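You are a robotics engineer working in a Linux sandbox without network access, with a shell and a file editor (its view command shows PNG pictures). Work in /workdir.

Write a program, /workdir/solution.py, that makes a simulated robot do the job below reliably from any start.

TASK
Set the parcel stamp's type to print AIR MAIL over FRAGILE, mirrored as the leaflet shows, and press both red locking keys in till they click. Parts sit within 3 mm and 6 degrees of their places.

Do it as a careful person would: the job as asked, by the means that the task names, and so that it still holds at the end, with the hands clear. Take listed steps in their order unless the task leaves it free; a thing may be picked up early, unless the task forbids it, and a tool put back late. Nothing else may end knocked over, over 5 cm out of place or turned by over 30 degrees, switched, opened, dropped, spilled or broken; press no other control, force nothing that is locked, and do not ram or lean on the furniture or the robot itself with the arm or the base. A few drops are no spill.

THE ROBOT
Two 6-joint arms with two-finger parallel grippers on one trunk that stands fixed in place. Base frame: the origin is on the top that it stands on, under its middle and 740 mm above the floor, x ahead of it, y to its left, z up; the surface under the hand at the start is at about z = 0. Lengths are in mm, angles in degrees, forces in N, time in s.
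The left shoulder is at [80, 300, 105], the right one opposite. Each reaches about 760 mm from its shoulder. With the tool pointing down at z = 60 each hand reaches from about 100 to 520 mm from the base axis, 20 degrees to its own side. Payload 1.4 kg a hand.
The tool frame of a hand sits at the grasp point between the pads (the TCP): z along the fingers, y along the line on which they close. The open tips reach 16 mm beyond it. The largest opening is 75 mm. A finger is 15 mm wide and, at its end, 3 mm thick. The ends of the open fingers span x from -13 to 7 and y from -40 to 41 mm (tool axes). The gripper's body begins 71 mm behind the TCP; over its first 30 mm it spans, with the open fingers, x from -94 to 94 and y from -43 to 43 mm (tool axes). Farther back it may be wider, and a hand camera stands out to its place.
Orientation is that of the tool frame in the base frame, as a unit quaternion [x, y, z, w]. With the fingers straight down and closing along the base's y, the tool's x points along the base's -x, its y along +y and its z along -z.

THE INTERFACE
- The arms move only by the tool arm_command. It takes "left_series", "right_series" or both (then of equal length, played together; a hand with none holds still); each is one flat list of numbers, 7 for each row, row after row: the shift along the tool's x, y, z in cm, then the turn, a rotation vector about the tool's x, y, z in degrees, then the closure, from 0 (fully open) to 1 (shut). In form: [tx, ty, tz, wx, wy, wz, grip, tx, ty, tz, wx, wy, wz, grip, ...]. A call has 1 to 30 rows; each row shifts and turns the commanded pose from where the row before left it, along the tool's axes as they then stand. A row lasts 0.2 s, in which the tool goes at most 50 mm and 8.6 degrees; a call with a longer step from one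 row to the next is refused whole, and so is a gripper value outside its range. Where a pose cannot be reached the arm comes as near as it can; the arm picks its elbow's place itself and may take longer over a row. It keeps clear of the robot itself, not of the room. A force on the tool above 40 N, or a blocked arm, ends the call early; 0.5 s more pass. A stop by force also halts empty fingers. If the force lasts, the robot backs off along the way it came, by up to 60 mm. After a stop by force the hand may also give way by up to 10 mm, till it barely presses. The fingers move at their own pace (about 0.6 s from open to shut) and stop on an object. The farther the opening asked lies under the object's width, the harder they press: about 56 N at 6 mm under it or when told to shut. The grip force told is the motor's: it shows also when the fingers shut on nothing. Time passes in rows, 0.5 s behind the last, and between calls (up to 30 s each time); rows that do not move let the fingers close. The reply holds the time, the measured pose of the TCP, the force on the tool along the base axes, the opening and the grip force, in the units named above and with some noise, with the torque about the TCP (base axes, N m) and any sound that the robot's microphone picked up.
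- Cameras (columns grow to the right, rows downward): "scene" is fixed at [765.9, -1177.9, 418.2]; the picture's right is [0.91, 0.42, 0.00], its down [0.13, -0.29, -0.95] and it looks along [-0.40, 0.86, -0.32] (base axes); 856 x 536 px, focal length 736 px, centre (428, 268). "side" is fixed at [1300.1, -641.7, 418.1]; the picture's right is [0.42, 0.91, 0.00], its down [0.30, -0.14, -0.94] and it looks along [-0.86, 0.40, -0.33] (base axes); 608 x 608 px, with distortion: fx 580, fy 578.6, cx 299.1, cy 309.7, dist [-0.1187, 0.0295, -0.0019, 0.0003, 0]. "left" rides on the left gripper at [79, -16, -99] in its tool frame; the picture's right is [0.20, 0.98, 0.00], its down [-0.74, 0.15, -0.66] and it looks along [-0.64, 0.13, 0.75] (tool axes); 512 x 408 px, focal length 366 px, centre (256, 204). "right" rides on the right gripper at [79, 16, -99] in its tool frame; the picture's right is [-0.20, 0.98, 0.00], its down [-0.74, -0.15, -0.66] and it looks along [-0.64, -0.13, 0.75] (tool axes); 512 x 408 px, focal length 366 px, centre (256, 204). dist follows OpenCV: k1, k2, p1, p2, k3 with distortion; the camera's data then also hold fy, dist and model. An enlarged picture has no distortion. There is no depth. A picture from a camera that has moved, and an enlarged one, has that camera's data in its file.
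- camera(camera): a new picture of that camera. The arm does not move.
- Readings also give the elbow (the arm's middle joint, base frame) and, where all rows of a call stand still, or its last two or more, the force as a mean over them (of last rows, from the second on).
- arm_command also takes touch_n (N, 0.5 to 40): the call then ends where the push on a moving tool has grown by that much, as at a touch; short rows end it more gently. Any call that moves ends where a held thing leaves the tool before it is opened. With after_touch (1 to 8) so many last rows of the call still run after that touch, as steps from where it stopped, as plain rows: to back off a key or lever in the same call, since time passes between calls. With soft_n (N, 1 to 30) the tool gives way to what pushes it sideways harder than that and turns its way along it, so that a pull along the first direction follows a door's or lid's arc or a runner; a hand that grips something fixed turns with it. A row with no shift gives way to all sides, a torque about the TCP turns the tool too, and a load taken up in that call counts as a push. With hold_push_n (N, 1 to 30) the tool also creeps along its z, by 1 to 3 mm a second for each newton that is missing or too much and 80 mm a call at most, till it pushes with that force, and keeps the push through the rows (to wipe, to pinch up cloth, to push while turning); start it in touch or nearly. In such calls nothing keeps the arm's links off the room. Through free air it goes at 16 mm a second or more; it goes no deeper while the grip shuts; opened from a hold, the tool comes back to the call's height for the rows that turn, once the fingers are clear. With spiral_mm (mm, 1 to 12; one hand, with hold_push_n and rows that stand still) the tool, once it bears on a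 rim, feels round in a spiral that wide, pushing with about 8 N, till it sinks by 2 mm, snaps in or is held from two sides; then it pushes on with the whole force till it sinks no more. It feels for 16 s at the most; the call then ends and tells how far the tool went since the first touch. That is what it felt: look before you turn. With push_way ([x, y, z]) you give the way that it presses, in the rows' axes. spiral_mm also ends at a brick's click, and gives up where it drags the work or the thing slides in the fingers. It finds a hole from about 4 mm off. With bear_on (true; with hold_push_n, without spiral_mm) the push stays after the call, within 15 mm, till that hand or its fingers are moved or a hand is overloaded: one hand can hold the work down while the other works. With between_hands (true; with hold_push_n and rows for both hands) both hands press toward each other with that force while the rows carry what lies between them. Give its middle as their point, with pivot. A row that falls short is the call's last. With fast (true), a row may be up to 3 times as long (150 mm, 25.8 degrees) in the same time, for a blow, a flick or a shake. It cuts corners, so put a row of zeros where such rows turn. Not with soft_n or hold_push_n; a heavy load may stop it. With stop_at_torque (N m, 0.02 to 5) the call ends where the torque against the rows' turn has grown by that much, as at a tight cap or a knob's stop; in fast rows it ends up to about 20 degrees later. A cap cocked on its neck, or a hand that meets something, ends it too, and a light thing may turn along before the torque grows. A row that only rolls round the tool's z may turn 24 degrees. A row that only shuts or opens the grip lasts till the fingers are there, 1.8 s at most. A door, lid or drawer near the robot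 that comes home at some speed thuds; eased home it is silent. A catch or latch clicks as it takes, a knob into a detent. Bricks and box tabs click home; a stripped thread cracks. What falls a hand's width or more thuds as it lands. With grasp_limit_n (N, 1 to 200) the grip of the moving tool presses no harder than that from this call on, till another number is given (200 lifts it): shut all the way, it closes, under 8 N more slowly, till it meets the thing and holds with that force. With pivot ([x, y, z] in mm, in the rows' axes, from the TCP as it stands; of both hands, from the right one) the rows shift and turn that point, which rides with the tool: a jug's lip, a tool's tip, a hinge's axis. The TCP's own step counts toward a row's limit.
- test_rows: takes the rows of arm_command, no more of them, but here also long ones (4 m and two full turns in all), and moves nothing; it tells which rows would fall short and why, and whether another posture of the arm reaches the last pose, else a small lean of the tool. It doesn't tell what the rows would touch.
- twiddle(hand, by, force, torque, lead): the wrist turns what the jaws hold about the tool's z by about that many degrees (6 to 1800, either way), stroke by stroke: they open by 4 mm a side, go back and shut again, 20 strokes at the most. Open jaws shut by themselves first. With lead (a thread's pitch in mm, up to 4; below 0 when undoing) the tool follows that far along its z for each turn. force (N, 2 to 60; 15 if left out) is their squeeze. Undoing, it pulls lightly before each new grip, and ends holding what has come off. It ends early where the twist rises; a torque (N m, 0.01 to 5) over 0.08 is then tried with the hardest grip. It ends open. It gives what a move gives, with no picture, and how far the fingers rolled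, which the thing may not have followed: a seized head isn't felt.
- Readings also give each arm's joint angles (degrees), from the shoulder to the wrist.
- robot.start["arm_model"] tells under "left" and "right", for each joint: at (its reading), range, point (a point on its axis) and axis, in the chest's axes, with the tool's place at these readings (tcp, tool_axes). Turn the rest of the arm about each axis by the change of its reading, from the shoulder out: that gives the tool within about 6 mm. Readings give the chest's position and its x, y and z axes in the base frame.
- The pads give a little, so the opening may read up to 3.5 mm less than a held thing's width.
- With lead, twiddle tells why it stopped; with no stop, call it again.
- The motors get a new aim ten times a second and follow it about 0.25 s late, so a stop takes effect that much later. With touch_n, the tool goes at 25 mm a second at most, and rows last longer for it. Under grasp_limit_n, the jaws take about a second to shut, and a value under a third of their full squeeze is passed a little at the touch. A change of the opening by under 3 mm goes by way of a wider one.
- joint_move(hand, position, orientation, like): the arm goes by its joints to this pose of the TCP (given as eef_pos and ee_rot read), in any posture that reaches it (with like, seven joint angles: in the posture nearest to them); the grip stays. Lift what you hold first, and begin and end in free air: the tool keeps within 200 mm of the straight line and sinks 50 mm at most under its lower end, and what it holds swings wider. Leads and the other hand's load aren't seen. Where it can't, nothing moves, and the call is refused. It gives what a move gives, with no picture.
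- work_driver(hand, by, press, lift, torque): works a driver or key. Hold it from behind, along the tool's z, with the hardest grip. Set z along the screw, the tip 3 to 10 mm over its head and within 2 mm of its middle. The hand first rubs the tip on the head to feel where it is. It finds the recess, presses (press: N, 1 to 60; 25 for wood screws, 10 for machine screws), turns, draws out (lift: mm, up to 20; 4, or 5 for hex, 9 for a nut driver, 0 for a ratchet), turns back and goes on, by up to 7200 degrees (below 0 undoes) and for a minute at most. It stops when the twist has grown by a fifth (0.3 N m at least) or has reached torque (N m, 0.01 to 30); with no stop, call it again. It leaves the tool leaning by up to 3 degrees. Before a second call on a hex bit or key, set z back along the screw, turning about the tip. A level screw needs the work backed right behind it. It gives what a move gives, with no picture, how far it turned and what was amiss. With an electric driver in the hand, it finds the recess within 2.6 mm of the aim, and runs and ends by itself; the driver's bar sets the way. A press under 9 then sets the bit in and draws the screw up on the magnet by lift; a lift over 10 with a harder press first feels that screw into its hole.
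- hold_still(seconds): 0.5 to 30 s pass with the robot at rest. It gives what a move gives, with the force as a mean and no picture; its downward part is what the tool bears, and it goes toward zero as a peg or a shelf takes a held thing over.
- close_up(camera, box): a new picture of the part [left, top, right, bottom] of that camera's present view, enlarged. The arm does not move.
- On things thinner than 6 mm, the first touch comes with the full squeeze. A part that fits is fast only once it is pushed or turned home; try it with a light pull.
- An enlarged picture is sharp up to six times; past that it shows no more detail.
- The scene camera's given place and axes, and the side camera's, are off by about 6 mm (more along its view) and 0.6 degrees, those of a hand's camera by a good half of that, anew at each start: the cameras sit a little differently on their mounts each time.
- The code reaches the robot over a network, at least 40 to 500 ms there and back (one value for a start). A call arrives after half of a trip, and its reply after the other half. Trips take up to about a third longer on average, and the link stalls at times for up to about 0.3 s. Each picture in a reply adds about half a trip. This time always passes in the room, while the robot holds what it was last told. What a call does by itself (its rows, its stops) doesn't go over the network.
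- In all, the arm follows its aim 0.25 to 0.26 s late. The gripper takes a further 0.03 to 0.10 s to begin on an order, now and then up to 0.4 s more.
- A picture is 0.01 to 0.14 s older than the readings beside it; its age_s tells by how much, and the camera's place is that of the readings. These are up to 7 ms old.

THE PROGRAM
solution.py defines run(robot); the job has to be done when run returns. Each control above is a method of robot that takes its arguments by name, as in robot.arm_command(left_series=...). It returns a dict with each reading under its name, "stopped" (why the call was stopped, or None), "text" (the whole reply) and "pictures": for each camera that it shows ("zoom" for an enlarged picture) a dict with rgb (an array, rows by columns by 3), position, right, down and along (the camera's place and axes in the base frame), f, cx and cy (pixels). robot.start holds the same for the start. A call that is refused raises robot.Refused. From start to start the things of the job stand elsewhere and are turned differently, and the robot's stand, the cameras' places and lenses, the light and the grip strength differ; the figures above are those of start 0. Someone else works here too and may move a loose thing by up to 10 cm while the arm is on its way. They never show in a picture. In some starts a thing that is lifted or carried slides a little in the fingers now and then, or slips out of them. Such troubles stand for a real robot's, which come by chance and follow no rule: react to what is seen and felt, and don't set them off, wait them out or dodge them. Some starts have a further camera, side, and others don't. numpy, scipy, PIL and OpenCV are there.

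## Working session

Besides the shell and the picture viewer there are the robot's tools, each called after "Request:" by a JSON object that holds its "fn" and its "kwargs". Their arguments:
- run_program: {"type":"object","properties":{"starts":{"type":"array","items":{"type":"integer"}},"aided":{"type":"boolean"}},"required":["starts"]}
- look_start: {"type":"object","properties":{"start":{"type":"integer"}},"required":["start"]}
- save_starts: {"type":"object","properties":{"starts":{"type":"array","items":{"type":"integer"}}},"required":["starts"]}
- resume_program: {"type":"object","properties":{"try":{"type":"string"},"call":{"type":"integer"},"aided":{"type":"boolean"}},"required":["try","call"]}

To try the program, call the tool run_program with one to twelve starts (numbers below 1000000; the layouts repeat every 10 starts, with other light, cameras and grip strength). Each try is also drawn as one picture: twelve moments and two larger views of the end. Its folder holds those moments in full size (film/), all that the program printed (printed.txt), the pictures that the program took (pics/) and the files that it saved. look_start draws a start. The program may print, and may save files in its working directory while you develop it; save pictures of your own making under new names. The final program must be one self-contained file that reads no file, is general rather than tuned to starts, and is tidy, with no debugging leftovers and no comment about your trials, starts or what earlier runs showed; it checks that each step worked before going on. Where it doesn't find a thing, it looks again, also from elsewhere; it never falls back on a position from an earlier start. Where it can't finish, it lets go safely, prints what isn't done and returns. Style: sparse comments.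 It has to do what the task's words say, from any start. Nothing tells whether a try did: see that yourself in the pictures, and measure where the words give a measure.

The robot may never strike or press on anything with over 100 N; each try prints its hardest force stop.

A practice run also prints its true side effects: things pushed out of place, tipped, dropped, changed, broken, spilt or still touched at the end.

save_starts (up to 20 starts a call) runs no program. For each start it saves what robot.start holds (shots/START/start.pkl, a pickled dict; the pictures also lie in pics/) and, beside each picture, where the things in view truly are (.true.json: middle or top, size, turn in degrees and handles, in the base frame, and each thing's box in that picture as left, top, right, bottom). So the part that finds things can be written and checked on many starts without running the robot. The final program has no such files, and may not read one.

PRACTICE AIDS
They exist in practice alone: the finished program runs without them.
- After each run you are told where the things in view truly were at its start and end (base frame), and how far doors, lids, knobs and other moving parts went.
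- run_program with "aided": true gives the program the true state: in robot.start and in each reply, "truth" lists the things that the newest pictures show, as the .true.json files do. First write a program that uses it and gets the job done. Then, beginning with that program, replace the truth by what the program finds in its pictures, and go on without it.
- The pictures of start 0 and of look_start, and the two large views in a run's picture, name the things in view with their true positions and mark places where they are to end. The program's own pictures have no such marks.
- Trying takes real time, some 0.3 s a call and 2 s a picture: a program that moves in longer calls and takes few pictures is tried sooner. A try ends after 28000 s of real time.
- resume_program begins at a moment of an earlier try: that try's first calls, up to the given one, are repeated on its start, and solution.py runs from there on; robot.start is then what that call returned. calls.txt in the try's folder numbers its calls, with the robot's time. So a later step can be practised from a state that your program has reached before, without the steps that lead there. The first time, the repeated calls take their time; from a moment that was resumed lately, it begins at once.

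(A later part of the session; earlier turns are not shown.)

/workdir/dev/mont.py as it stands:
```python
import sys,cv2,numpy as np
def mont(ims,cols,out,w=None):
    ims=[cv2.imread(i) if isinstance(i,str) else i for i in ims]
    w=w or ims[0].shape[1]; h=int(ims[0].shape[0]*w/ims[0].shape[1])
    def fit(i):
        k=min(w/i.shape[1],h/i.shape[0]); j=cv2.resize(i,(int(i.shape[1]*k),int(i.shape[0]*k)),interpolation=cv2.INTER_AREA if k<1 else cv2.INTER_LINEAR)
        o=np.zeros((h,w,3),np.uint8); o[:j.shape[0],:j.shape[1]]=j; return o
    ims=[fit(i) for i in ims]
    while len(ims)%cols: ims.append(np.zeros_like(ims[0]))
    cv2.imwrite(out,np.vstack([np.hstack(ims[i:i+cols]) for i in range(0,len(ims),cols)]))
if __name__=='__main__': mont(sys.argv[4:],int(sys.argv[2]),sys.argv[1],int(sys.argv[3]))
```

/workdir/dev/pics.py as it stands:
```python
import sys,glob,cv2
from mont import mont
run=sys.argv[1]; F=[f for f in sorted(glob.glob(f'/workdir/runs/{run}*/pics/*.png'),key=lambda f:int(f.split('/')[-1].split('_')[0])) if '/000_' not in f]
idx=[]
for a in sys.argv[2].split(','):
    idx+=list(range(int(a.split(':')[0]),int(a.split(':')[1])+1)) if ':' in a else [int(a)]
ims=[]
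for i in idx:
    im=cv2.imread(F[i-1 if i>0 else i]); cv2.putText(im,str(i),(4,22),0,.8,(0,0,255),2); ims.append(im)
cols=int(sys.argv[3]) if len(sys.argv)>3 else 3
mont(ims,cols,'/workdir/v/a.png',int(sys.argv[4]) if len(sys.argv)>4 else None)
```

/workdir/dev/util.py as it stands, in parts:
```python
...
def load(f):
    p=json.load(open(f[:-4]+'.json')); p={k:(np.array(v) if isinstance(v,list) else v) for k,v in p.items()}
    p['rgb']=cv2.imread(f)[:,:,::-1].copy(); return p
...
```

Request:
{"fn": "run_program", "kwargs": {"starts": [41,43]}}

```text
start 41: the program ran to its end; ended at 1392 s after 905 calls; force stops 0; side effects: none; picture: runs/038_start41/film.png
truly, at the start (base frame, mm): letter a type block middle [233.0, 146.0, 12.0], turned -30.0 degrees; letter a type block middle [373.0, -110.0, 12.0], turned 35.0 degrees; letter a type block middle [190.0, -348.0, 12.0], turned 138.0 degrees; letter i type block middle [307.0, -130.0, 12.0], turned 113.0 degrees; letter i type block middle [66.0, -88.0, 12.0], turned -75.0 degrees; letter i type block middle [275.0, -288.0, 12.0], turned -112.0 degrees; letter r type block middle [384.0, -473.0, 12.0], turned -6.0 degrees; letter r type block middle [470.0, -241.0, 12.0], turned -114.0 degrees; blank type block middle [423.0, -437.0, 11.0], turned -64.0 degrees; letter m type block middle [557.0, -299.0, 12.0], turned 178.0 degrees; letter l type block middle [719.0, -268.0, 12.0], turned -13.0 degrees; letter l type block middle [574.0, -237.0, 12.0], turned 107.0 degrees; letter f type block middle [497.0, -131.0, 12.0], turned -9.0 degrees; letter g type block middle [423.0, -157.0, 12.0], turned -164.0 degrees; letter e type block middle [393.0, -64.0, 12.0], turned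 -85.0 degrees; locking key middle [497.0, -370.0, 10.0], turned -104.0 degrees
truly, at the end (base frame, mm): letter a type block middle [233.0, 146.0, 12.0], turned -30.0 degrees; letter a type block middle [445.0, -283.0, 80.0], turned -45.0 degrees; letter a type block middle [389.0, -226.0, 80.0], turned -45.0 degrees; letter i type block middle [368.0, -227.0, 87.0], turned -160.0 degrees; letter i type block middle [66.0, -88.0, 12.0], turned -75.0 degrees; letter i type block middle [434.0, -271.0, 80.0], turned 135.0 degrees; letter r type block middle [423.0, -260.0, 80.0], turned -45.0 degrees; letter r type block middle [470.0, -241.0, 12.0], turned -114.0 degrees; blank type block middle [412.0, -249.0, 79.0], turned -45.0 degrees; letter m type block middle [400.0, -237.0, 80.0], turned -45.0 degrees; letter l type block middle [719.0, -268.0, 12.0], turned -13.0 degrees; letter l type block middle [266.0, -308.0, 12.0], turned 105.0 degrees; letter f type block middle [497.0, -131.0, 12.0], turned -9.0 degrees; letter g type block middle [423.0, -157.0, 12.0], turned -164.0 degrees; letter e type block middle [393.0, -64.0, 12.0], turned -85.0 degrees; locking key middle [271.0, -324.0, 10.0], turned -76.0 degrees
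c826 210s] slide -62.4 [-62.9  19.   13.4] F [-2. -3. -1.]
[229 c828 210s] press [-62.4  20. ] h 9.32 [-61.9  20. ] F 20.5
[229 c832 210s] slide -59.4 [-60.2  19.5  14.3] F [-1. -0. -0.]
[229 c833 210s] press [-59.4  20. ] h 9.01 [-60.8  18.5] F 21.9
[229 c837 210s] slide -60.4 [-61.2  16.7  12.7] F [2. 3. 1.]
[229 c839 210s] press [-60.4  18.2] h 9.65 [-60.7  17.2] F 20.1
[229 c841 210s] slide -60.4 [-60.3  21.6  14.3] F [-2. -4. -3.]
[229 c842 210s] press [-60.4  21.8] h 8.77 [-60.3  20.4] F 22.1
[229 c846 210s] slide -64.4 [-64.2  19.2  13.6] F [2. 4. 0.]
[229 c850 210s] press [-64.4  20. ] h 8.96 [-64.   19.2] F 21.1
[229 c854 210s] slide -56.4 [-56.3  19.4  13.6] F [-2. -2. -1.]
[229 c858 210s] press [-56.4  20. ] h 9.3 [-55.  19.] F 21.2
[229 c858 210s] !! SETBACK the part does not go into the channel
[230 c862 211s] check_hold 1.8 19.2 [-0.1  0.  15. ] [ 0. -0. 88.]
[230 c865 211s] put_down key@[285, -320, 10] z+ yaw-75
[231 c868 212s] review_stamp [ 399.6 -247.7   76. ] []
[231 c868 212s] recover None
[231 c868 212s] find key key@[285, -320, 10] z+ yaw-75
[231 c869 212s] plan key rank0 final=True b0.15 p24>24 o36 e2.0
[232 c872 212s] reread False key@[285, -320, 10] z+ yaw-75 0.0
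[232 c872 212s] lose key@[285, -320, 10] z+ yaw-75
[234 c874 212s] !! SETBACK the part is not where it was
[234 c875 212s] recover None
[234 c875 212s] find key key@[347, -397, 9] z+ yaw33
[234 c876 213s] plan key rank0 final=True b0.15 p24>24 o36 e2.0
[235 c879 213s] reread True key@[344, -397, 11] y- yaw33 1.1
[236 c880 213s] lose None@[438, -434, 11] z+ yaw61
[237 c882 213s] plan key rank0 final=False b0.91 p48>-25 o30 e2.0
[238 c885 214s] reread True key@[349, -396, 9] y- yaw33 -1.3
[239 c887 214s] plan key rank0 final=False b0.94 p42>-33 o30 e2.0
[240 c890 214s] reread False key@[349, -396, 9] y- yaw33 -1.3
[240 c891 214s] !! SETBACK the part is not between the fingers
[240 c892 214s] recover None
[240 c892 214s] find key key@[285, -323, 9] z+ yaw105
[240 c893 214s] plan key rank0 final=True b-0.06 p6>6 o36 e1.7
[241 c896 214s] reread True key@[284, -321, 8] y+ yaw105 -1.7
[242 c897 215s] reread True L@[279, -304, 8] z+ yaw105 -2.2
[243 c899 215s] plan key rank1 final=False b0.00 p10>10 o36 e1.7
[244 c902 216s] reread True key@[285, -321, 8] z+ yaw105 -2.4
[244 c903 216s] !! SETBACK the part does not lie as it seemed
Not done: the key of row 1 cannot be set.
Row 1 still lacks: key.
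Row 2 still lacks: F, R, A, G, I, L, E, key.
[244 c905 216s] END [8, 0] [False, False]

start 43: the program ran to its end; ended at 822 s after 715 calls; force stops 0; side effects: none; picture: runs/038_start43/film.png
truly, at the start (base frame, mm): letter a type block middle [284.0, -174.0, 12.0], turned -60.0 degrees; letter a type block middle [230.0, -187.0, 12.0], turned -129.0 degrees; letter a type block middle [352.0, -179.0, 12.0], turned -128.0 degrees; letter i type block middle [165.0, -451.0, 12.0], turned 31.0 degrees; letter i type block middle [220.0, 13.0, 12.0], turned -70.0 degrees; letter i type block middle [130.0, 58.0, 12.0], turned -124.0 degrees; letter r type block middle [662.0, -556.0, 12.0], turned 134.0 degrees; letter r type block middle [339.0, -627.0, 12.0], turned -105.0 degrees; blank type block middle [213.0, -396.0, 11.0], turned -75.0 degrees; letter m type block middle [349.0, -473.0, 12.0], turned 29.0 degrees; letter l type block middle [483.0, -290.0, 12.0], turned 83.0 degrees; letter l type block middle [387.0, -244.0, 12.0], turned 130.0 degrees; letter f type block middle [290.0, 3.0, 12.0], turned -21.0 degrees; letter g type block middle [254.0, -39.0, 12.0], turned -142.0 degrees; letter e type block middle [321.0, -108.0, 12.0], turned 76.0 degrees; locking key middle [395.0, -575.0, 10.0], turned -69.0 degrees
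truly, at the end (base frame, mm): letter a type block middle [375.0, -353.0, 80.0], turned -45.0 degrees; letter i type block middle [364.0, -342.0, 80.0], turned 135.0 degrees; letter i type block middle [306.0, -284.0, 80.0], turned 135.0 degrees; letter i type block middle [130.0, 58.0, 12.0], turned -124.0 degrees; letter r type block middle [662.0, -556.0, 12.0], turned 134.0 degrees; letter r type block middle [352.0, -331.0, 80.0], turned -45.0 degrees; blank type block middle [340.0, -318.0, 79.0], turned -45.0 degrees; letter m type block middle [328.0, -307.0, 80.0], turned -45.0 degrees; letter l type block middle [294.0, -273.0, 80.0], turned -45.0 degrees; letter l type block middle [388.0, -224.0, 12.0], turned 114.0 degrees; letter f type block middle [340.0, -374.0, 80.0], turned -46.0 degrees; letter g type block middle [254.0, -39.0, 12.0], turned -142.0 degrees; letter e type block middle [321.0, -108.0, 12.0], turned 76.0 degrees; locking key middle [395.0, -575.0, 10.0], turned -69.0 degrees; locking key middle [283.0, -262.0, 78.0], turned 135.0 degrees; parcel stamp middle [316.0, -322.0, 42.0], turned -45.0 degrees
TEXT hardest press of base, trunk or arm so far: 57 N
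[177 c684 105s] reread False R@[660, -563, 11] z+ yaw133 0.0
[178 c685 105s] !! SETBACK the part is not where it was
[178 c686 105s] TEXT the left forearm leant on something, up to 4 N
[178 c686 105s] TEXT hardest press of base, trunk or arm so far: 57 N
[178 c686 105s] recover None
[178 c686 105s] find R R@[660, -563, 11] z+ yaw133
[178 c687 106s] plan R rank1 final=False b0.00 p46>31 o36 e0.9
[178 c689 106s] TEXT hardest press of base, trunk or arm so far: 57 N
[178 c690 106s] TEXT hardest press of base, trunk or arm so far: 57 N
[179 c691 106s] reread False R@[660, -563, 11] z+ yaw133 0.0
[180 c692 106s] !! SETBACK the part is not where it was
[180 c693 106s] TEXT the left forearm leant on something, up to 4 N
[180 c693 106s] TEXT hardest press of base, trunk or arm so far: 57 N
[180 c693 106s] recover None
[180 c693 106s] find R R@[660, -563, 11] z+ yaw133
[180 c699 115s] ! plan the part is out of reach
[180 c699 115s] !! SETBACK the part is out of reach
[180 c700 115s] TEXT the left forearm leant on something, up to 4 N
[180 c700 115s] TEXT hardest press of base, trunk or arm so far: 57 N
[180 c700 115s] recover None
[180 c700 115s] find R R@[660, -563, 11] z+ yaw133
[180 c701 115s] plan R rank1 final=False b0.00 p46>31 o36 e1.7
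[180 c703 115s] TEXT the left forearm leant on something, up to 4 N
[180 c703 115s] TEXT hardest press of base, trunk or arm so far: 57 N
[180 c704 115s] TEXT hardest press of base, trunk or arm so far: 57 N
[181 c705 115s] reread False R@[660, -563, 11] z+ yaw133 0.0
[182 c706 115s] !! SETBACK the part is not where it was
[182 c707 115s] TEXT the left forearm leant on something, up to 4 N
[182 c707 115s] TEXT hardest press of base, trunk or arm so far: 57 N
[182 c707 115s] recover None
[182 c707 115s] find R R@[660, -563, 11] z+ yaw133
[182 c708 116s] plan R rank1 final=False b0.00 p46>31 o36 e1.7
[182 c710 116s] TEXT the left forearm leant on something, up to 4 N
[182 c710 116s] TEXT hardest press of base, trunk or arm so far: 57 N
[182 c711 116s] TEXT hardest press of base, trunk or arm so far: 57 N
[183 c712 116s] reread False R@[660, -563, 11] z+ yaw133 0.0
[184 c713 116s] !! SETBACK the part is not where it was
Not done: the R of row 2 cannot be set.
[184 c715 116s] TEXT the left forearm leant on something, up to 4 N
[184 c715 116s] TEXT hardest press of base, trunk or arm so far: 57 N
Row 2 still lacks: R, A, G, I, L, E, key.
[184 c715 116s] END [9, 1] [True, False]
```

```bash
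cd /workdir; f=runs/038_start43/printed.txt; grep -n TEXT $f | cut -d']' -f2- | sort | uniq -c | sort -rn | head; grep TEXT $f | head -8; grep -v -E "TEXT|reread True|check_hold|slide|measure|press|recover None" $f | cut -c1-150 | head -90
```

```text
    381  TEXT hardest press of base, trunk or arm so far: 57 N
    218  TEXT the left forearm leant on something, up to 5 N
    140  TEXT the left forearm leant on something, up to 4 N
      3  TEXT the left forearm leant on something, up to 6 N
      1  TEXT right hand out of reach, approached as far as the arm can: row 1 (row 1: joint 6 at its end (1 is at the shoulder); short by 4.0 mm and 0.0 degrees)
      1  TEXT heard: snap
[0 c2 0s] TEXT the left forearm leant on something, up to 6 N
[0 c2 0s] TEXT hardest press of base, trunk or arm so far: 57 N
[0 c4 0s] TEXT the left forearm leant on something, up to 6 N
[0 c4 0s] TEXT hardest press of base, trunk or arm so far: 57 N
[1 c7 0s] TEXT the left forearm leant on something, up to 5 N
[1 c7 0s] TEXT hardest press of base, trunk or arm so far: 57 N
[2 c10 1s] TEXT the left forearm leant on something, up to 5 N
[2 c10 1s] TEXT hardest press of base, trunk or arm so far: 57 N
[66 c153 35s] survey M@[345, -478, 11] z+ yaw29 L@[481, -296, 11] z+ yaw82 R@[333, -632, 11] z+ yaw-105 T@[555, -539, 20] z+ yaw-46 Y@[600, -582, 11] 
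[66 c153 35s] find A A@[350, -181, 11] z+ yaw-129
[66 c154 36s] plan A rank1 final=False b0.00 p-20>-20 o32 e2.0
[68 c159 37s] plan A rank1 final=False b0.00 p-20>-20 o32 e2.0
[71 c175 38s] put_down A@[349, -180, 11] z+ yaw37
[71 c175 38s] find A A@[349, -180, 11] z+ yaw37
[71 c176 38s] plan A rank0 final=True b0.08 p16>16 o36 e2.0
[73 c181 39s] plan A rank0 final=True b0.08 p16>16 o36 e2.0
[78 c209 41s] stands A True [-3.7 -0.4 -0.2] q 0.88
[78 c209 41s] find I I@[156, -457, 11] z+ yaw31
[78 c210 41s] plan I rank0 final=True b0.08 p16>16 o36 e2.0
[80 c215 42s] plan I rank0 final=True b0.08 p16>16 o36 e2.0
[85 c243 44s] stands I True [-0.8  0.5  0.3] q 0.77
[85 c243 44s] find R R@[333, -632, 11] z+ yaw-105
[85 c244 44s] plan R rank0 final=True b0.15 p24>24 o36 e2.0
[87 c249 45s] plan R rank0 final=True b0.15 p24>24 o36 e2.0
[92 c278 47s] stands R True [-6.2  0.3  0.2] q 0.74
[93 c281 49s] inspect None@[208, -401, 12] z+ yaw104 [(0, 1), (1, 1), (2, 1)]
[94 c284 50s] inspect None@[206, -401, 9] z+ yaw105 [(0, 1), (1, -1), (1, 1), (2, 1)]
[95 c287 51s] inspect F@[286, 4, 11] z+ yaw-22 [(1, -1)]
[95 c287 51s] find blank blank@[206, -401, 9] z+ yaw105
[95 c288 52s] plan blank rank0 final=True b0.15 p24>24 o36 e2.0
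[97 c293 53s] plan blank rank0 final=True b0.15 p24>24 o36 e2.0
[102 c327 55s] stands blank True [-3.7 -0.   0.4] q 0.58
[102 c327 55s] find M M@[345, -478, 11] z+ yaw29
[102 c328 55s] plan M rank0 final=True b0.15 p24>24 o36 e2.0
[104 c333 56s] plan M rank0 final=True b0.15 p24>24 o36 e2.0
[109 c358 59s] stands M True [-3.1  0.3  0. ] q 0.71
[109 c358 59s] find A A@[282, -174, 11] z+ yaw-61
[109 c359 59s] plan A rank0 final=True b0.15 p24>24 o36 e2.0
[112 c365 60s] plan A rank0 final=True b0.15 p24>24 o36 e2.0
[117 c389 62s] stands A True [-1.2  0.3  0.2] q 0.79
[117 c389 62s] find I I@[221, 18, 11] z+ yaw109
[117 c390 62s] plan I rank0 final=True b0.15 p24>24 o36 e2.0
[119 c395 62s] plan I rank0 final=True b0.15 p24>24 o36 e2.0
[124 c421 63s] stands I True [-7.4  0.2  0.2] q 0.78
[124 c421 63s] find L L@[379, -247, 11] z+ yaw130
[124 c422 64s] plan L rank0 final=True b-0.15 p0>0 o25 e1.1
[126 c427 64s] plan L rank0 final=True b-0.15 p0>0 o30 e1.1
[130 c450 65s] !! SETBACK the part is stuck
[131 c459 65s] put_down L@[384, -228, 11] z+ yaw114
[132 c462 66s] review_stamp [ 310.9 -326.3   76. ] []
[132 c462 66s] find L L@[481, -296, 11] z+ yaw82
[132 c463 66s] plan L rank0 final=True b0.15 p24>24 o36 e2.0
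[134 c468 66s] plan L rank0 final=True b0.15 p24>24 o36 e2.0
[139 c495 68s] stands L True [-7.8  0.5  0.3] q 0.76
[139 c495 68s] find key key@[425, -440, 10] z+ yaw9
[139 c496 68s] plan key rank0 final=True b0.15 p24>24 o36 e2.0
[141 c501 68s] plan key rank0 final=True b0.15 p24>24 o36 e2.0
[146 c528 70s] stands key True [0.7 0.2 0.2] q 0.46
[147 c541 70s] justify True
[148 c552 71s] lock True (0, -0.5)
[148 c552 71s] find F F@[286, 4, 11] z+ yaw-22
[148 c553 71s] plan F rank0 final=True b0.15 p24>24 o36 e2.0
[151 c559 71s] plan F rank0 final=True b0.15 p24>24 o36 e2.0
[156 c588 73s] stands F True [-1.4  0.7 -0.5] q 0.83
[156 c588 73s] find R R@[660, -563, 11] z+ yaw133
[156 c589 73s] plan R rank1 final=False b0.00 p46>31 o36 e1.8
[157 c593 73s] reread False R@[660, -563, 11] z+ yaw133 0.0
[158 c594 73s] !! SETBACK the part is not where it was
[158 c595 73s] find R R@[660, -563, 11] z+ yaw133
[158 c596 74s] plan R rank1 final=False b0.00 p46>31 o36 e1.8
[159 c600 74s] reread False R@[660, -563, 11] z+ yaw133 0.0
[160 c601 74s] !! SETBACK the part is not where it was
[160 c602 74s] find R R@[660, -563, 11] z+ yaw133
[160 c603 74s] plan R rank1 final=False b0.00 p46>31 o36 e0.9
[161 c607 74s] reread False R@[660, -563, 11] z+ yaw133 0.0
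[162 c608 74s] !! SETBACK the part is not where it was
[162 c609 74s] find R R@[660, -563, 11] z+ yaw133
[162 c615 83s] ! plan the part is out of reach
[162 c615 83s] !! SETBACK the part is out of reach
[162 c616 83s] find R R@[660, -563, 11] z+ yaw133
[162 c617 84s] plan R rank1 final=False b0.00 p46>31 o36 e1.7
[163 c621 84s] reread False R@[660, -563, 11] z+ yaw133 0.0
[164 c622 84s] !! SETBACK the part is not where it was
[164 c623 84s] find R R@[660, -563, 11] z+ yaw133
[164 c624 84s] plan R rank1 final=False b0.00 p46>31 o36 e1.7
[165 c628 84s] reread False R@[660, -563, 11] z+ yaw133 0.0
[166 c629 84s] !! SETBACK the part is not where it was
[166 c630 84s] find R R@[660, -563, 11] z+ yaw133
[166 c631 85s] plan R rank1 final=False b0.00 p46>31 o36 e0.9
[167 c635 85s] reread False R@[660, -563, 11] z+ yaw133 0.0
[168 c636 85s] !! SETBACK the part is not where it was
[168 c637 85s] find R R@[660, -563, 11] z+ yaw133
[168 c643 94s] ! plan the part is out of reach
[168 c643 94s] !! SETBACK the part is out of reach
[168 c644 94s] find R R@[660, -563, 11] z+ yaw133
[168 c645 94s] plan R rank1 final=False b0.00 p46>31 o36 e1.7
[169 c649 94s] reread False R@[660, -563, 11] z+ yaw133 0.0
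[170 c650 94s] !! SETBACK the part is not where it was
```

View /workdir/runs/038_start43/film.png

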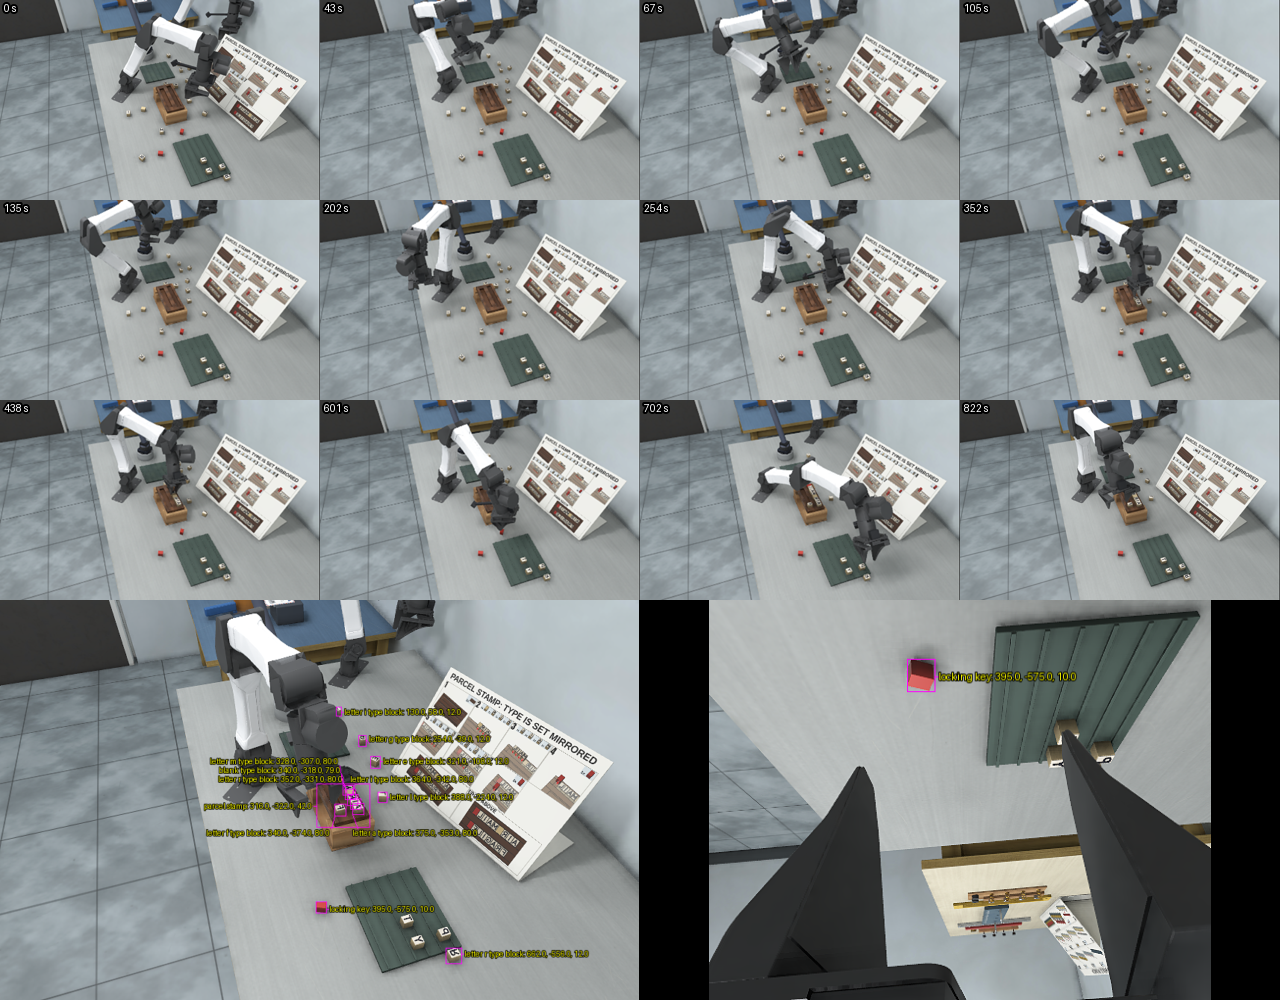

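```bash
cd /workdir; ls runs/038_start43/film runs/038_start43 | head -30; head -4 runs/038_start43/calls.txt | cut -c1-200; cd dev; python3 pics.py 038_start43 157,158,159,161 4 320; python3 - <<'E'
import cv2,glob,numpy as np
f=sorted(glob.glob('/workdir/runs/038_start43/film/*'))
a=cv2.imread(f[0]); b=cv2.imread(f[1]); c=cv2.imread('/workdir/v/a.png')
top=np.hstack([a,b]); top=cv2.resize(top,(1600,int(top.shape[0]*1600/top.shape[1]))); c=cv2.resize(c,(1600,int(c.shape[0]*1600/c.shape[1])))
cv2.imwrite('/workdir/v/b.png',np.vstack([top,c]))
E
```

```text
runs/038_start43:
calls.txt
ck_0153.z
film
film.png
log.pkl
pics
printed.txt
solution.py

runs/038_start43/film:
00_0s.png
01_43s.png
02_67s.png
03_105s.png
04_135s.png
05_202s.png
06_254s.png
07_352s.png
08_438s.png
09_601s.png
10_702s.png
11_822s.png
1 2.6 s arm_command
2 3.8 s arm_command
3 3.8 s test_rows
4 5.0 s arm_command
```

View /workdir/v/b.png

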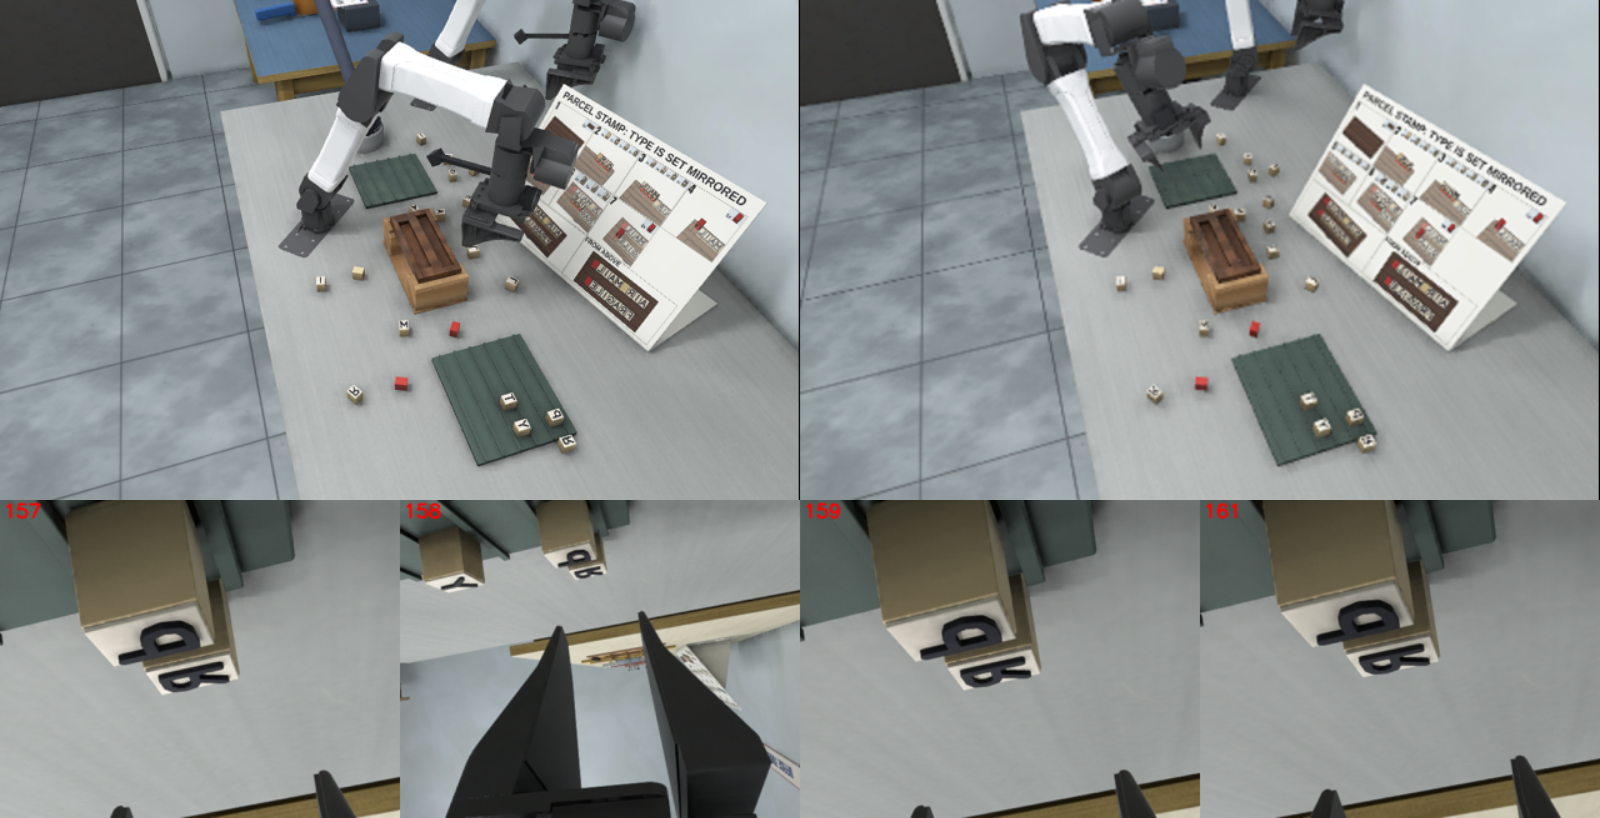

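```bash
cd /workdir/dev; python3 - <<'E'
import pickle,numpy as np,cv2
np.set_printoptions(precision=0,suppress=True)
ims=[]
for s in range(10):
    d=pickle.load(open(f'/workdir/shots/{s}/start.pkl','rb'))
    print(s,d['left_eef_pos'],d['right_eef_pos'],d['left_joint angles'],[l for l in d['text'].splitlines() if 'lean' in l or 'press' in l])
    im=d['pictures']['scene']['rgb'][...,::-1].copy(); cv2.putText(im,str(s),(10,60),0,2,(0,0,255),4); ims.append(cv2.resize(im,(500,313)))
ims+=[ims[0]*0]*2
cv2.imwrite('/workdir/v/a.png',np.vstack([np.hstack(ims[i:i+3]) for i in range(0,12,3)]))
E
grep -l -E "leant|hardest press" ../runs/*/printed.txt
```

```text
0 [397.8, 297.3, 131.9] [398.8, -297.6, 130.8] [0.2, 24.8, 0.0, 72.7, 82.5, 89.7, 0.5] []
1 [398.6, 297.2, 125.9] [397.0, -297.3, 131.2] [0.3, 24.7, 0.0, 74.1, 80.9, 89.7, 0.5] []
2 [399.9, 297.1, 115.6] [396.8, -298.0, 131.5] [0.3, 24.6, 0.0, 76.6, 78.3, 89.7, 0.4] []
3 [387.7, 219.6, 141.8] [399.0, -297.9, 130.9] [12.1, 24.8, 0.0, 70.4, 84.8, 89.7, 11.8] []
4 [399.1, 297.1, 131.8] [398.6, -297.3, 130.8] [0.3, 24.9, 0.0, 72.5, 82.3, 89.7, 0.5] []
5 [398.1, 297.5, 132.0] [399.0, -297.5, 131.2] [0.3, 24.9, 0.0, 72.5, 82.5, 89.8, 0.5] []
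6 [398.3, 297.0, 132.8] [397.9, -297.5, 130.9] [0.3, 24.8, 0.0, 72.4, 82.6, 89.7, 0.5] []
7 [388.1, 219.2, 131.8] [398.6, -297.4, 131.0] [12.2, 24.5, 0.0, 73.2, 82.2, 89.7, 11.8] []
8 [399.7, 297.2, 125.9] [399.3, -297.2, 130.7] [0.3, 24.8, 0.0, 74.0, 80.9, 89.7, 0.5] []
9 [398.7, 297.4, 129.4] [397.2, -297.1, 130.7] [0.3, 24.7, 0.0, 73.3, 81.7, 89.8, 0.6] []
../runs/038_start43/printed.txt
```

View /workdir/v/a.png

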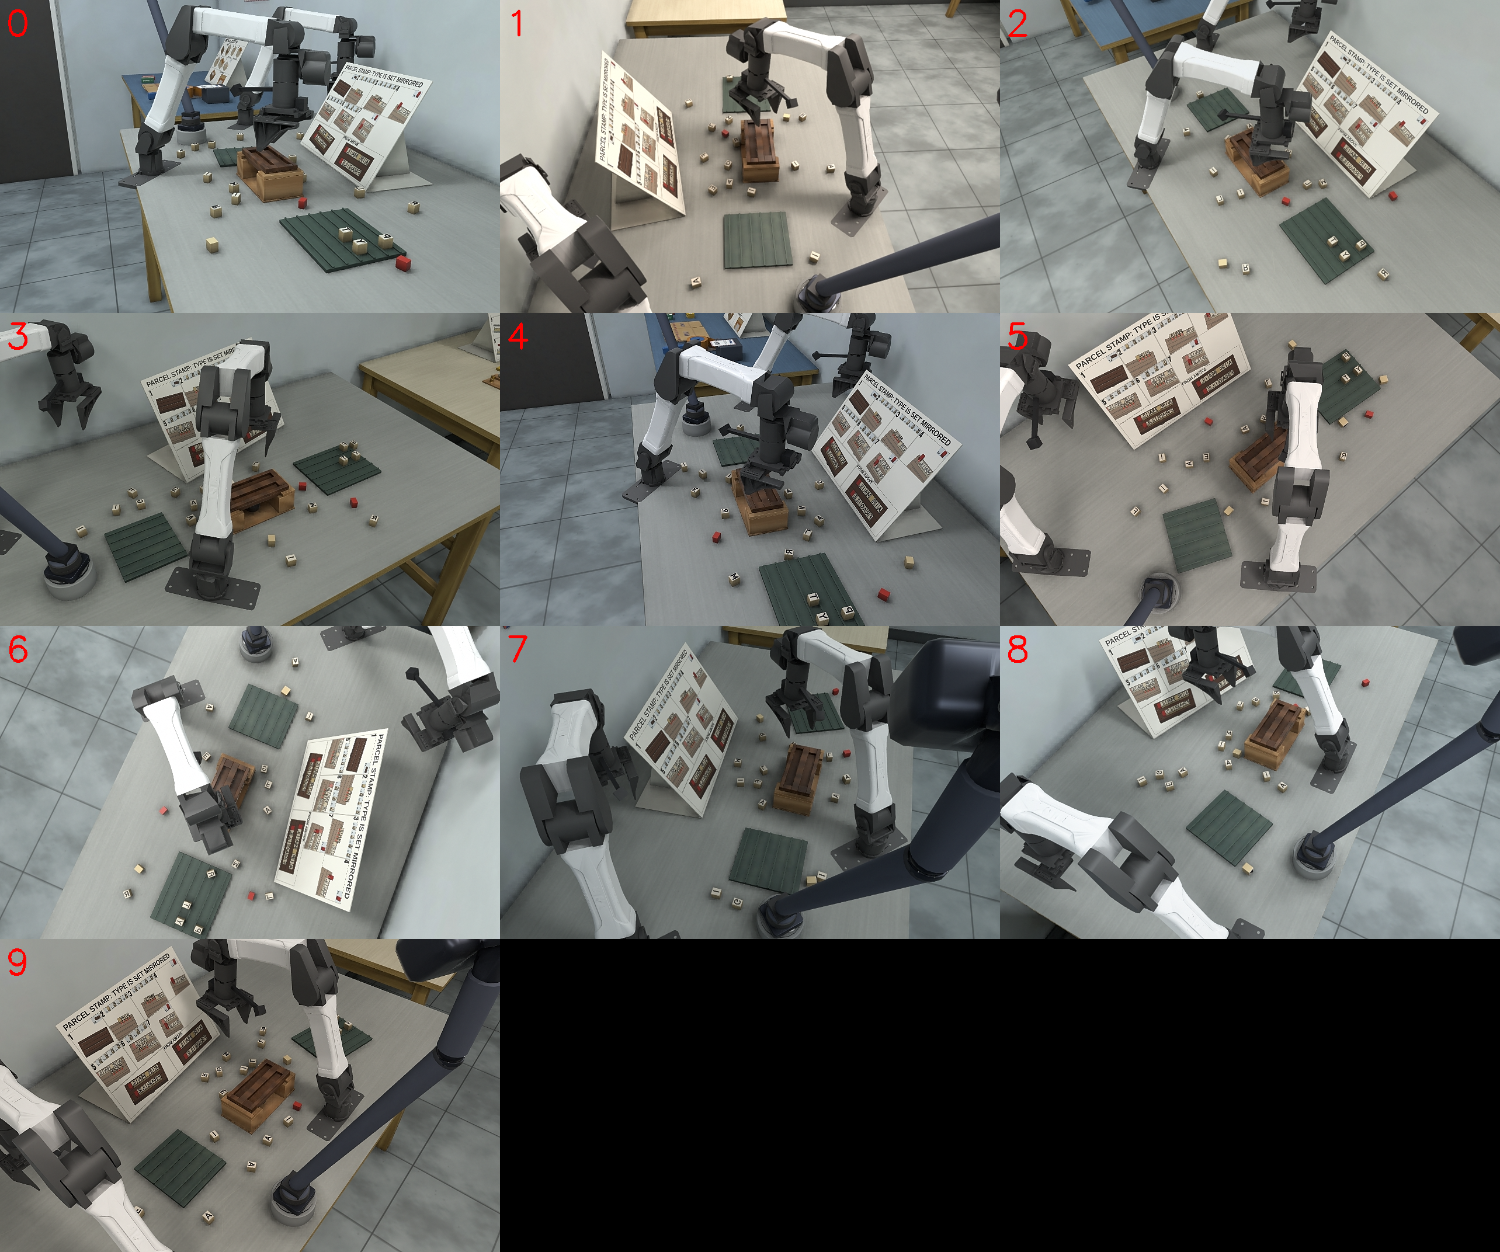

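```bash
cd /workdir; f=runs/038_start41/printed.txt; grep TEXT $f | cut -d']' -f2- | sort | uniq -c | sort -rn | head -5; grep -v -E "TEXT|reread True|check_hold|slide|measure|press|recover None" $f | cut -c1-150 | head -75;  grep -E "c4[34][0-9] " runs/038_start43/printed.txt | grep -v -E "leant|hardest" | cut -c1-150
```

```text
[67 c156 30s] survey A@[204, -344, 11] z+ yaw139 R@[398, -468, 11] z+ yaw-6 None@[438, -431, 11] z+ yaw117 T@[646, -455, 20] z+ yaw-45 key@[512, -364,
[67 c156 30s] find A A@[382, -105, 11] z+ yaw34
[67 c157 30s] plan A rank0 final=True b-0.06 p6>6 o36 e1.3
[69 c161 31s] reread False E@[401, -59, 11] z+ yaw-83 0.0
[70 c163 31s] plan A rank0 final=True b0.08 p16>16 o36 e1.7
[75 c190 33s] stands A True [-6.3 -0.2  0.4] q 0.81
[75 c190 33s] find I I@[287, -282, 11] z+ yaw67
[75 c191 33s] plan I rank0 final=True b0.15 p24>24 o36 e2.0
[77 c196 33s] plan I rank0 final=True b0.15 p24>24 o36 e2.0
[82 c219 36s] stands I True [-0.9  0.1  0.2] q 0.74
[82 c219 36s] find R R@[398, -468, 11] z+ yaw-6
[82 c220 36s] plan R rank0 final=True b0.15 p24>24 o36 e2.0
[84 c225 37s] plan R rank0 final=True b0.15 p24>24 o36 e2.0
[89 c254 39s] stands R True [-7.3 -0.1  0.4] q 0.7
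[90 c257 40s] inspect None@[438, -434, 10] z+ yaw116 [(0, 1), (1, 1), (2, 1)]
[91 c260 42s] inspect None@[437, -436, 9] z+ yaw118 [(0, 1), (1, -1), (1, 1), (2, 1)]
[99 c280 47s] inspect R@[485, -238, 11] z+ yaw-114 [(1, -1)]
[99 c280 47s] find blank blank@[437, -436, 9] z+ yaw118
[99 c281 47s] plan blank rank0 final=True b0.08 p16>16 o36 e2.0
[101 c286 48s] plan blank rank0 final=True b0.08 p16>16 o36 e2.0
[106 c315 50s] stands blank True [-7.3 -0.1  0.3] q 0.59
[106 c315 50s] find M M@[572, -294, 11] z+ yaw178
[106 c316 61s] plan M rank2 final=False b-0.76 p20>20 o40 e2.0 LOOSE skew17 [ 1. 50. 55. 57. 97. 19.] [-99. -99.]
[108 c322 72s] plan M rank2 final=False b-0.95 p20>20 o41 e2.0 LOOSE skew28 [  1.  50.  55.  58. 100.  29.] [-99. -99.]
[109 c334 72s] put_down M@[470, -398, 10] z+ yaw178
[109 c334 72s] find M M@[470, -398, 10] z+ yaw178
[109 c335 72s] plan M rank1 final=False b0.00 p10>10 o36 e2.0
[111 c340 74s] plan M rank1 final=False b0.00 p10>10 o36 e2.0
[114 c353 74s] put_down M@[383, -418, 11] z+ yaw-108
[114 c353 74s] find M M@[383, -418, 11] z+ yaw-108
[114 c354 74s] plan M rank0 final=True b0.08 p16>16 o36 e2.0
[116 c359 75s] plan M rank0 final=True b0.08 p16>16 o36 e2.0
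[121 c386 78s] stands M True [-9.7 -0.3  0.2] q 0.64
[121 c386 78s] find A A@[204, -344, 11] z+ yaw139
[121 c387 78s] plan A rank0 final=True b-0.29 p-12>-12 o36 e1.6
[123 c392 78s] plan A rank0 final=True b-0.29 p-12>-12 o36 e1.6
[128 c419 80s] stands A True [-0.4 -0.1  0.2] q 0.53
[128 c419 80s] find I I@[317, -125, 11] z+ yaw114
[128 c420 80s] plan I rank0 final=True b-0.29 p-12>-12 o36 e1.8
[130 c425 80s] plan I rank0 final=True b-0.29 p-12>-12 o36 e1.8
[135 c454 82s] stands I True [-0.7 -0.1  0.1] q 0.74
[135 c454 82s] find L L@[589, -232, 11] z+ yaw106
[135 c455 90s] plan L rank2 final=False b-0.21 p20>20 o35 e1.5 LOOSE skew9 [ 7. 57. 42. 61. 90.  0.] [-95.  55.]
[137 c461 99s] plan L rank2 final=False b-0.23 p20>20 o35 e1.5 LOOSE skew10 [ 7. 56. 43. 60. 90. -0.] [-95.  55.]
[138 c473 100s] put_down L@[490, -178, 11] z+ yaw106
[138 c473 100s] find L L@[490, -178, 11] z+ yaw106
[138 c474 100s] plan L rank0 final=True b0.08 p16>16 o36 e1.3
[140 c479 100s] plan L rank0 final=True b0.08 p16>16 o36 e1.6
[145 c502 101s] stands L True [-6.4 -0.1  0.1] q 0.7
[145 c502 101s] find key key@[537, -241, 10] z+ yaw91
[145 c503 102s] plan key rank1 final=False b0.00 p10>10 o30 e1.6
[147 c509 102s] plan key rank1 final=False b0.00 p10>10 o30 e1.6
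[150 c523 103s] put_down key@[357, -394, 10] y+ yaw-14
[150 c523 103s] find key key@[357, -394, 10] y+ yaw-14
[150 c524 103s] plan key rank0 final=False b0.91 p-25>48 o30 e2.0
[152 c529 104s] plan key rank0 final=False b1.04 p-33>50 o30 e1.9
[155 c542 104s] put_down key@[357, -392, 10] z+ yaw46
[155 c542 104s] find key key@[357, -392, 10] z+ yaw46
[155 c543 104s] plan key rank0 final=True b0.15 p24>24 o36 e2.0
[157 c548 105s] plan key rank0 final=False b0.94 p42>-33 o30 e2.0
[159 c553 105s] plan key rank0 final=False b0.94 p42>-33 o30 e2.0
[160 c556 105s] reread False key@[357, -392, 8] y- yaw46 -1.7
[160 c557 105s] !! SETBACK the part is not between the fingers
[160 c558 105s] find key key@[512, -364, 10] z+ yaw76
[160 c559 105s] plan key rank0 final=True b0.15 p24>24 o36 e1.3
[162 c564 105s] plan key rank0 final=True b0.15 p24>24 o36 e1.4
[166 c620 107s] !! SETBACK the part does not go into the channel
[167 c627 107s] put_down key@[429, -443, 10] z+ yaw61
[168 c630 108s] review_stamp [ 400.2 -247.1   76. ] []
[168 c630 108s] find key key@[357, -392, 8] y- yaw46
[168 c631 108s] plan key rank0 final=False b0.94 p42>-33 o30 e2.0
[171 c637 109s] plan key rank0 final=True b-0.29 p-12>-12 o36 e2.0
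[173 c642 109s] plan key rank0 final=False b0.91 p48>-25 o30 e2.0
[175 c647 109s] plan key rank0 final=False b0.94 p42>-33 o30 e2.0
[176 c650 109s] reread False key@[356, -391, 10] y- yaw46 -0.6
[127 c430 64s] reread True L@[383, -247, 9] z+ yaw130 -1.5
[128 c436 64s] check_hold 1.73 18.9 [ 1.4  0.4 14.2] [-0. -0. 90.]
[129 c440 64s] check_hold 1.66 18.9 [ 1.7  0.5 14. ] [ 1.  0. 89.]
[130 c441 65s] measure True 0.66 [-0.4 -0.6  0.5] -45.54 side-1
[130 c446 65s] slide -55.9 [-55.8  19.5  14.7] F [-3. -1. -2.]
[130 c447 65s] press [-55.9  20. ] h 4.11 [-56.2  19.3] F 15.4
```

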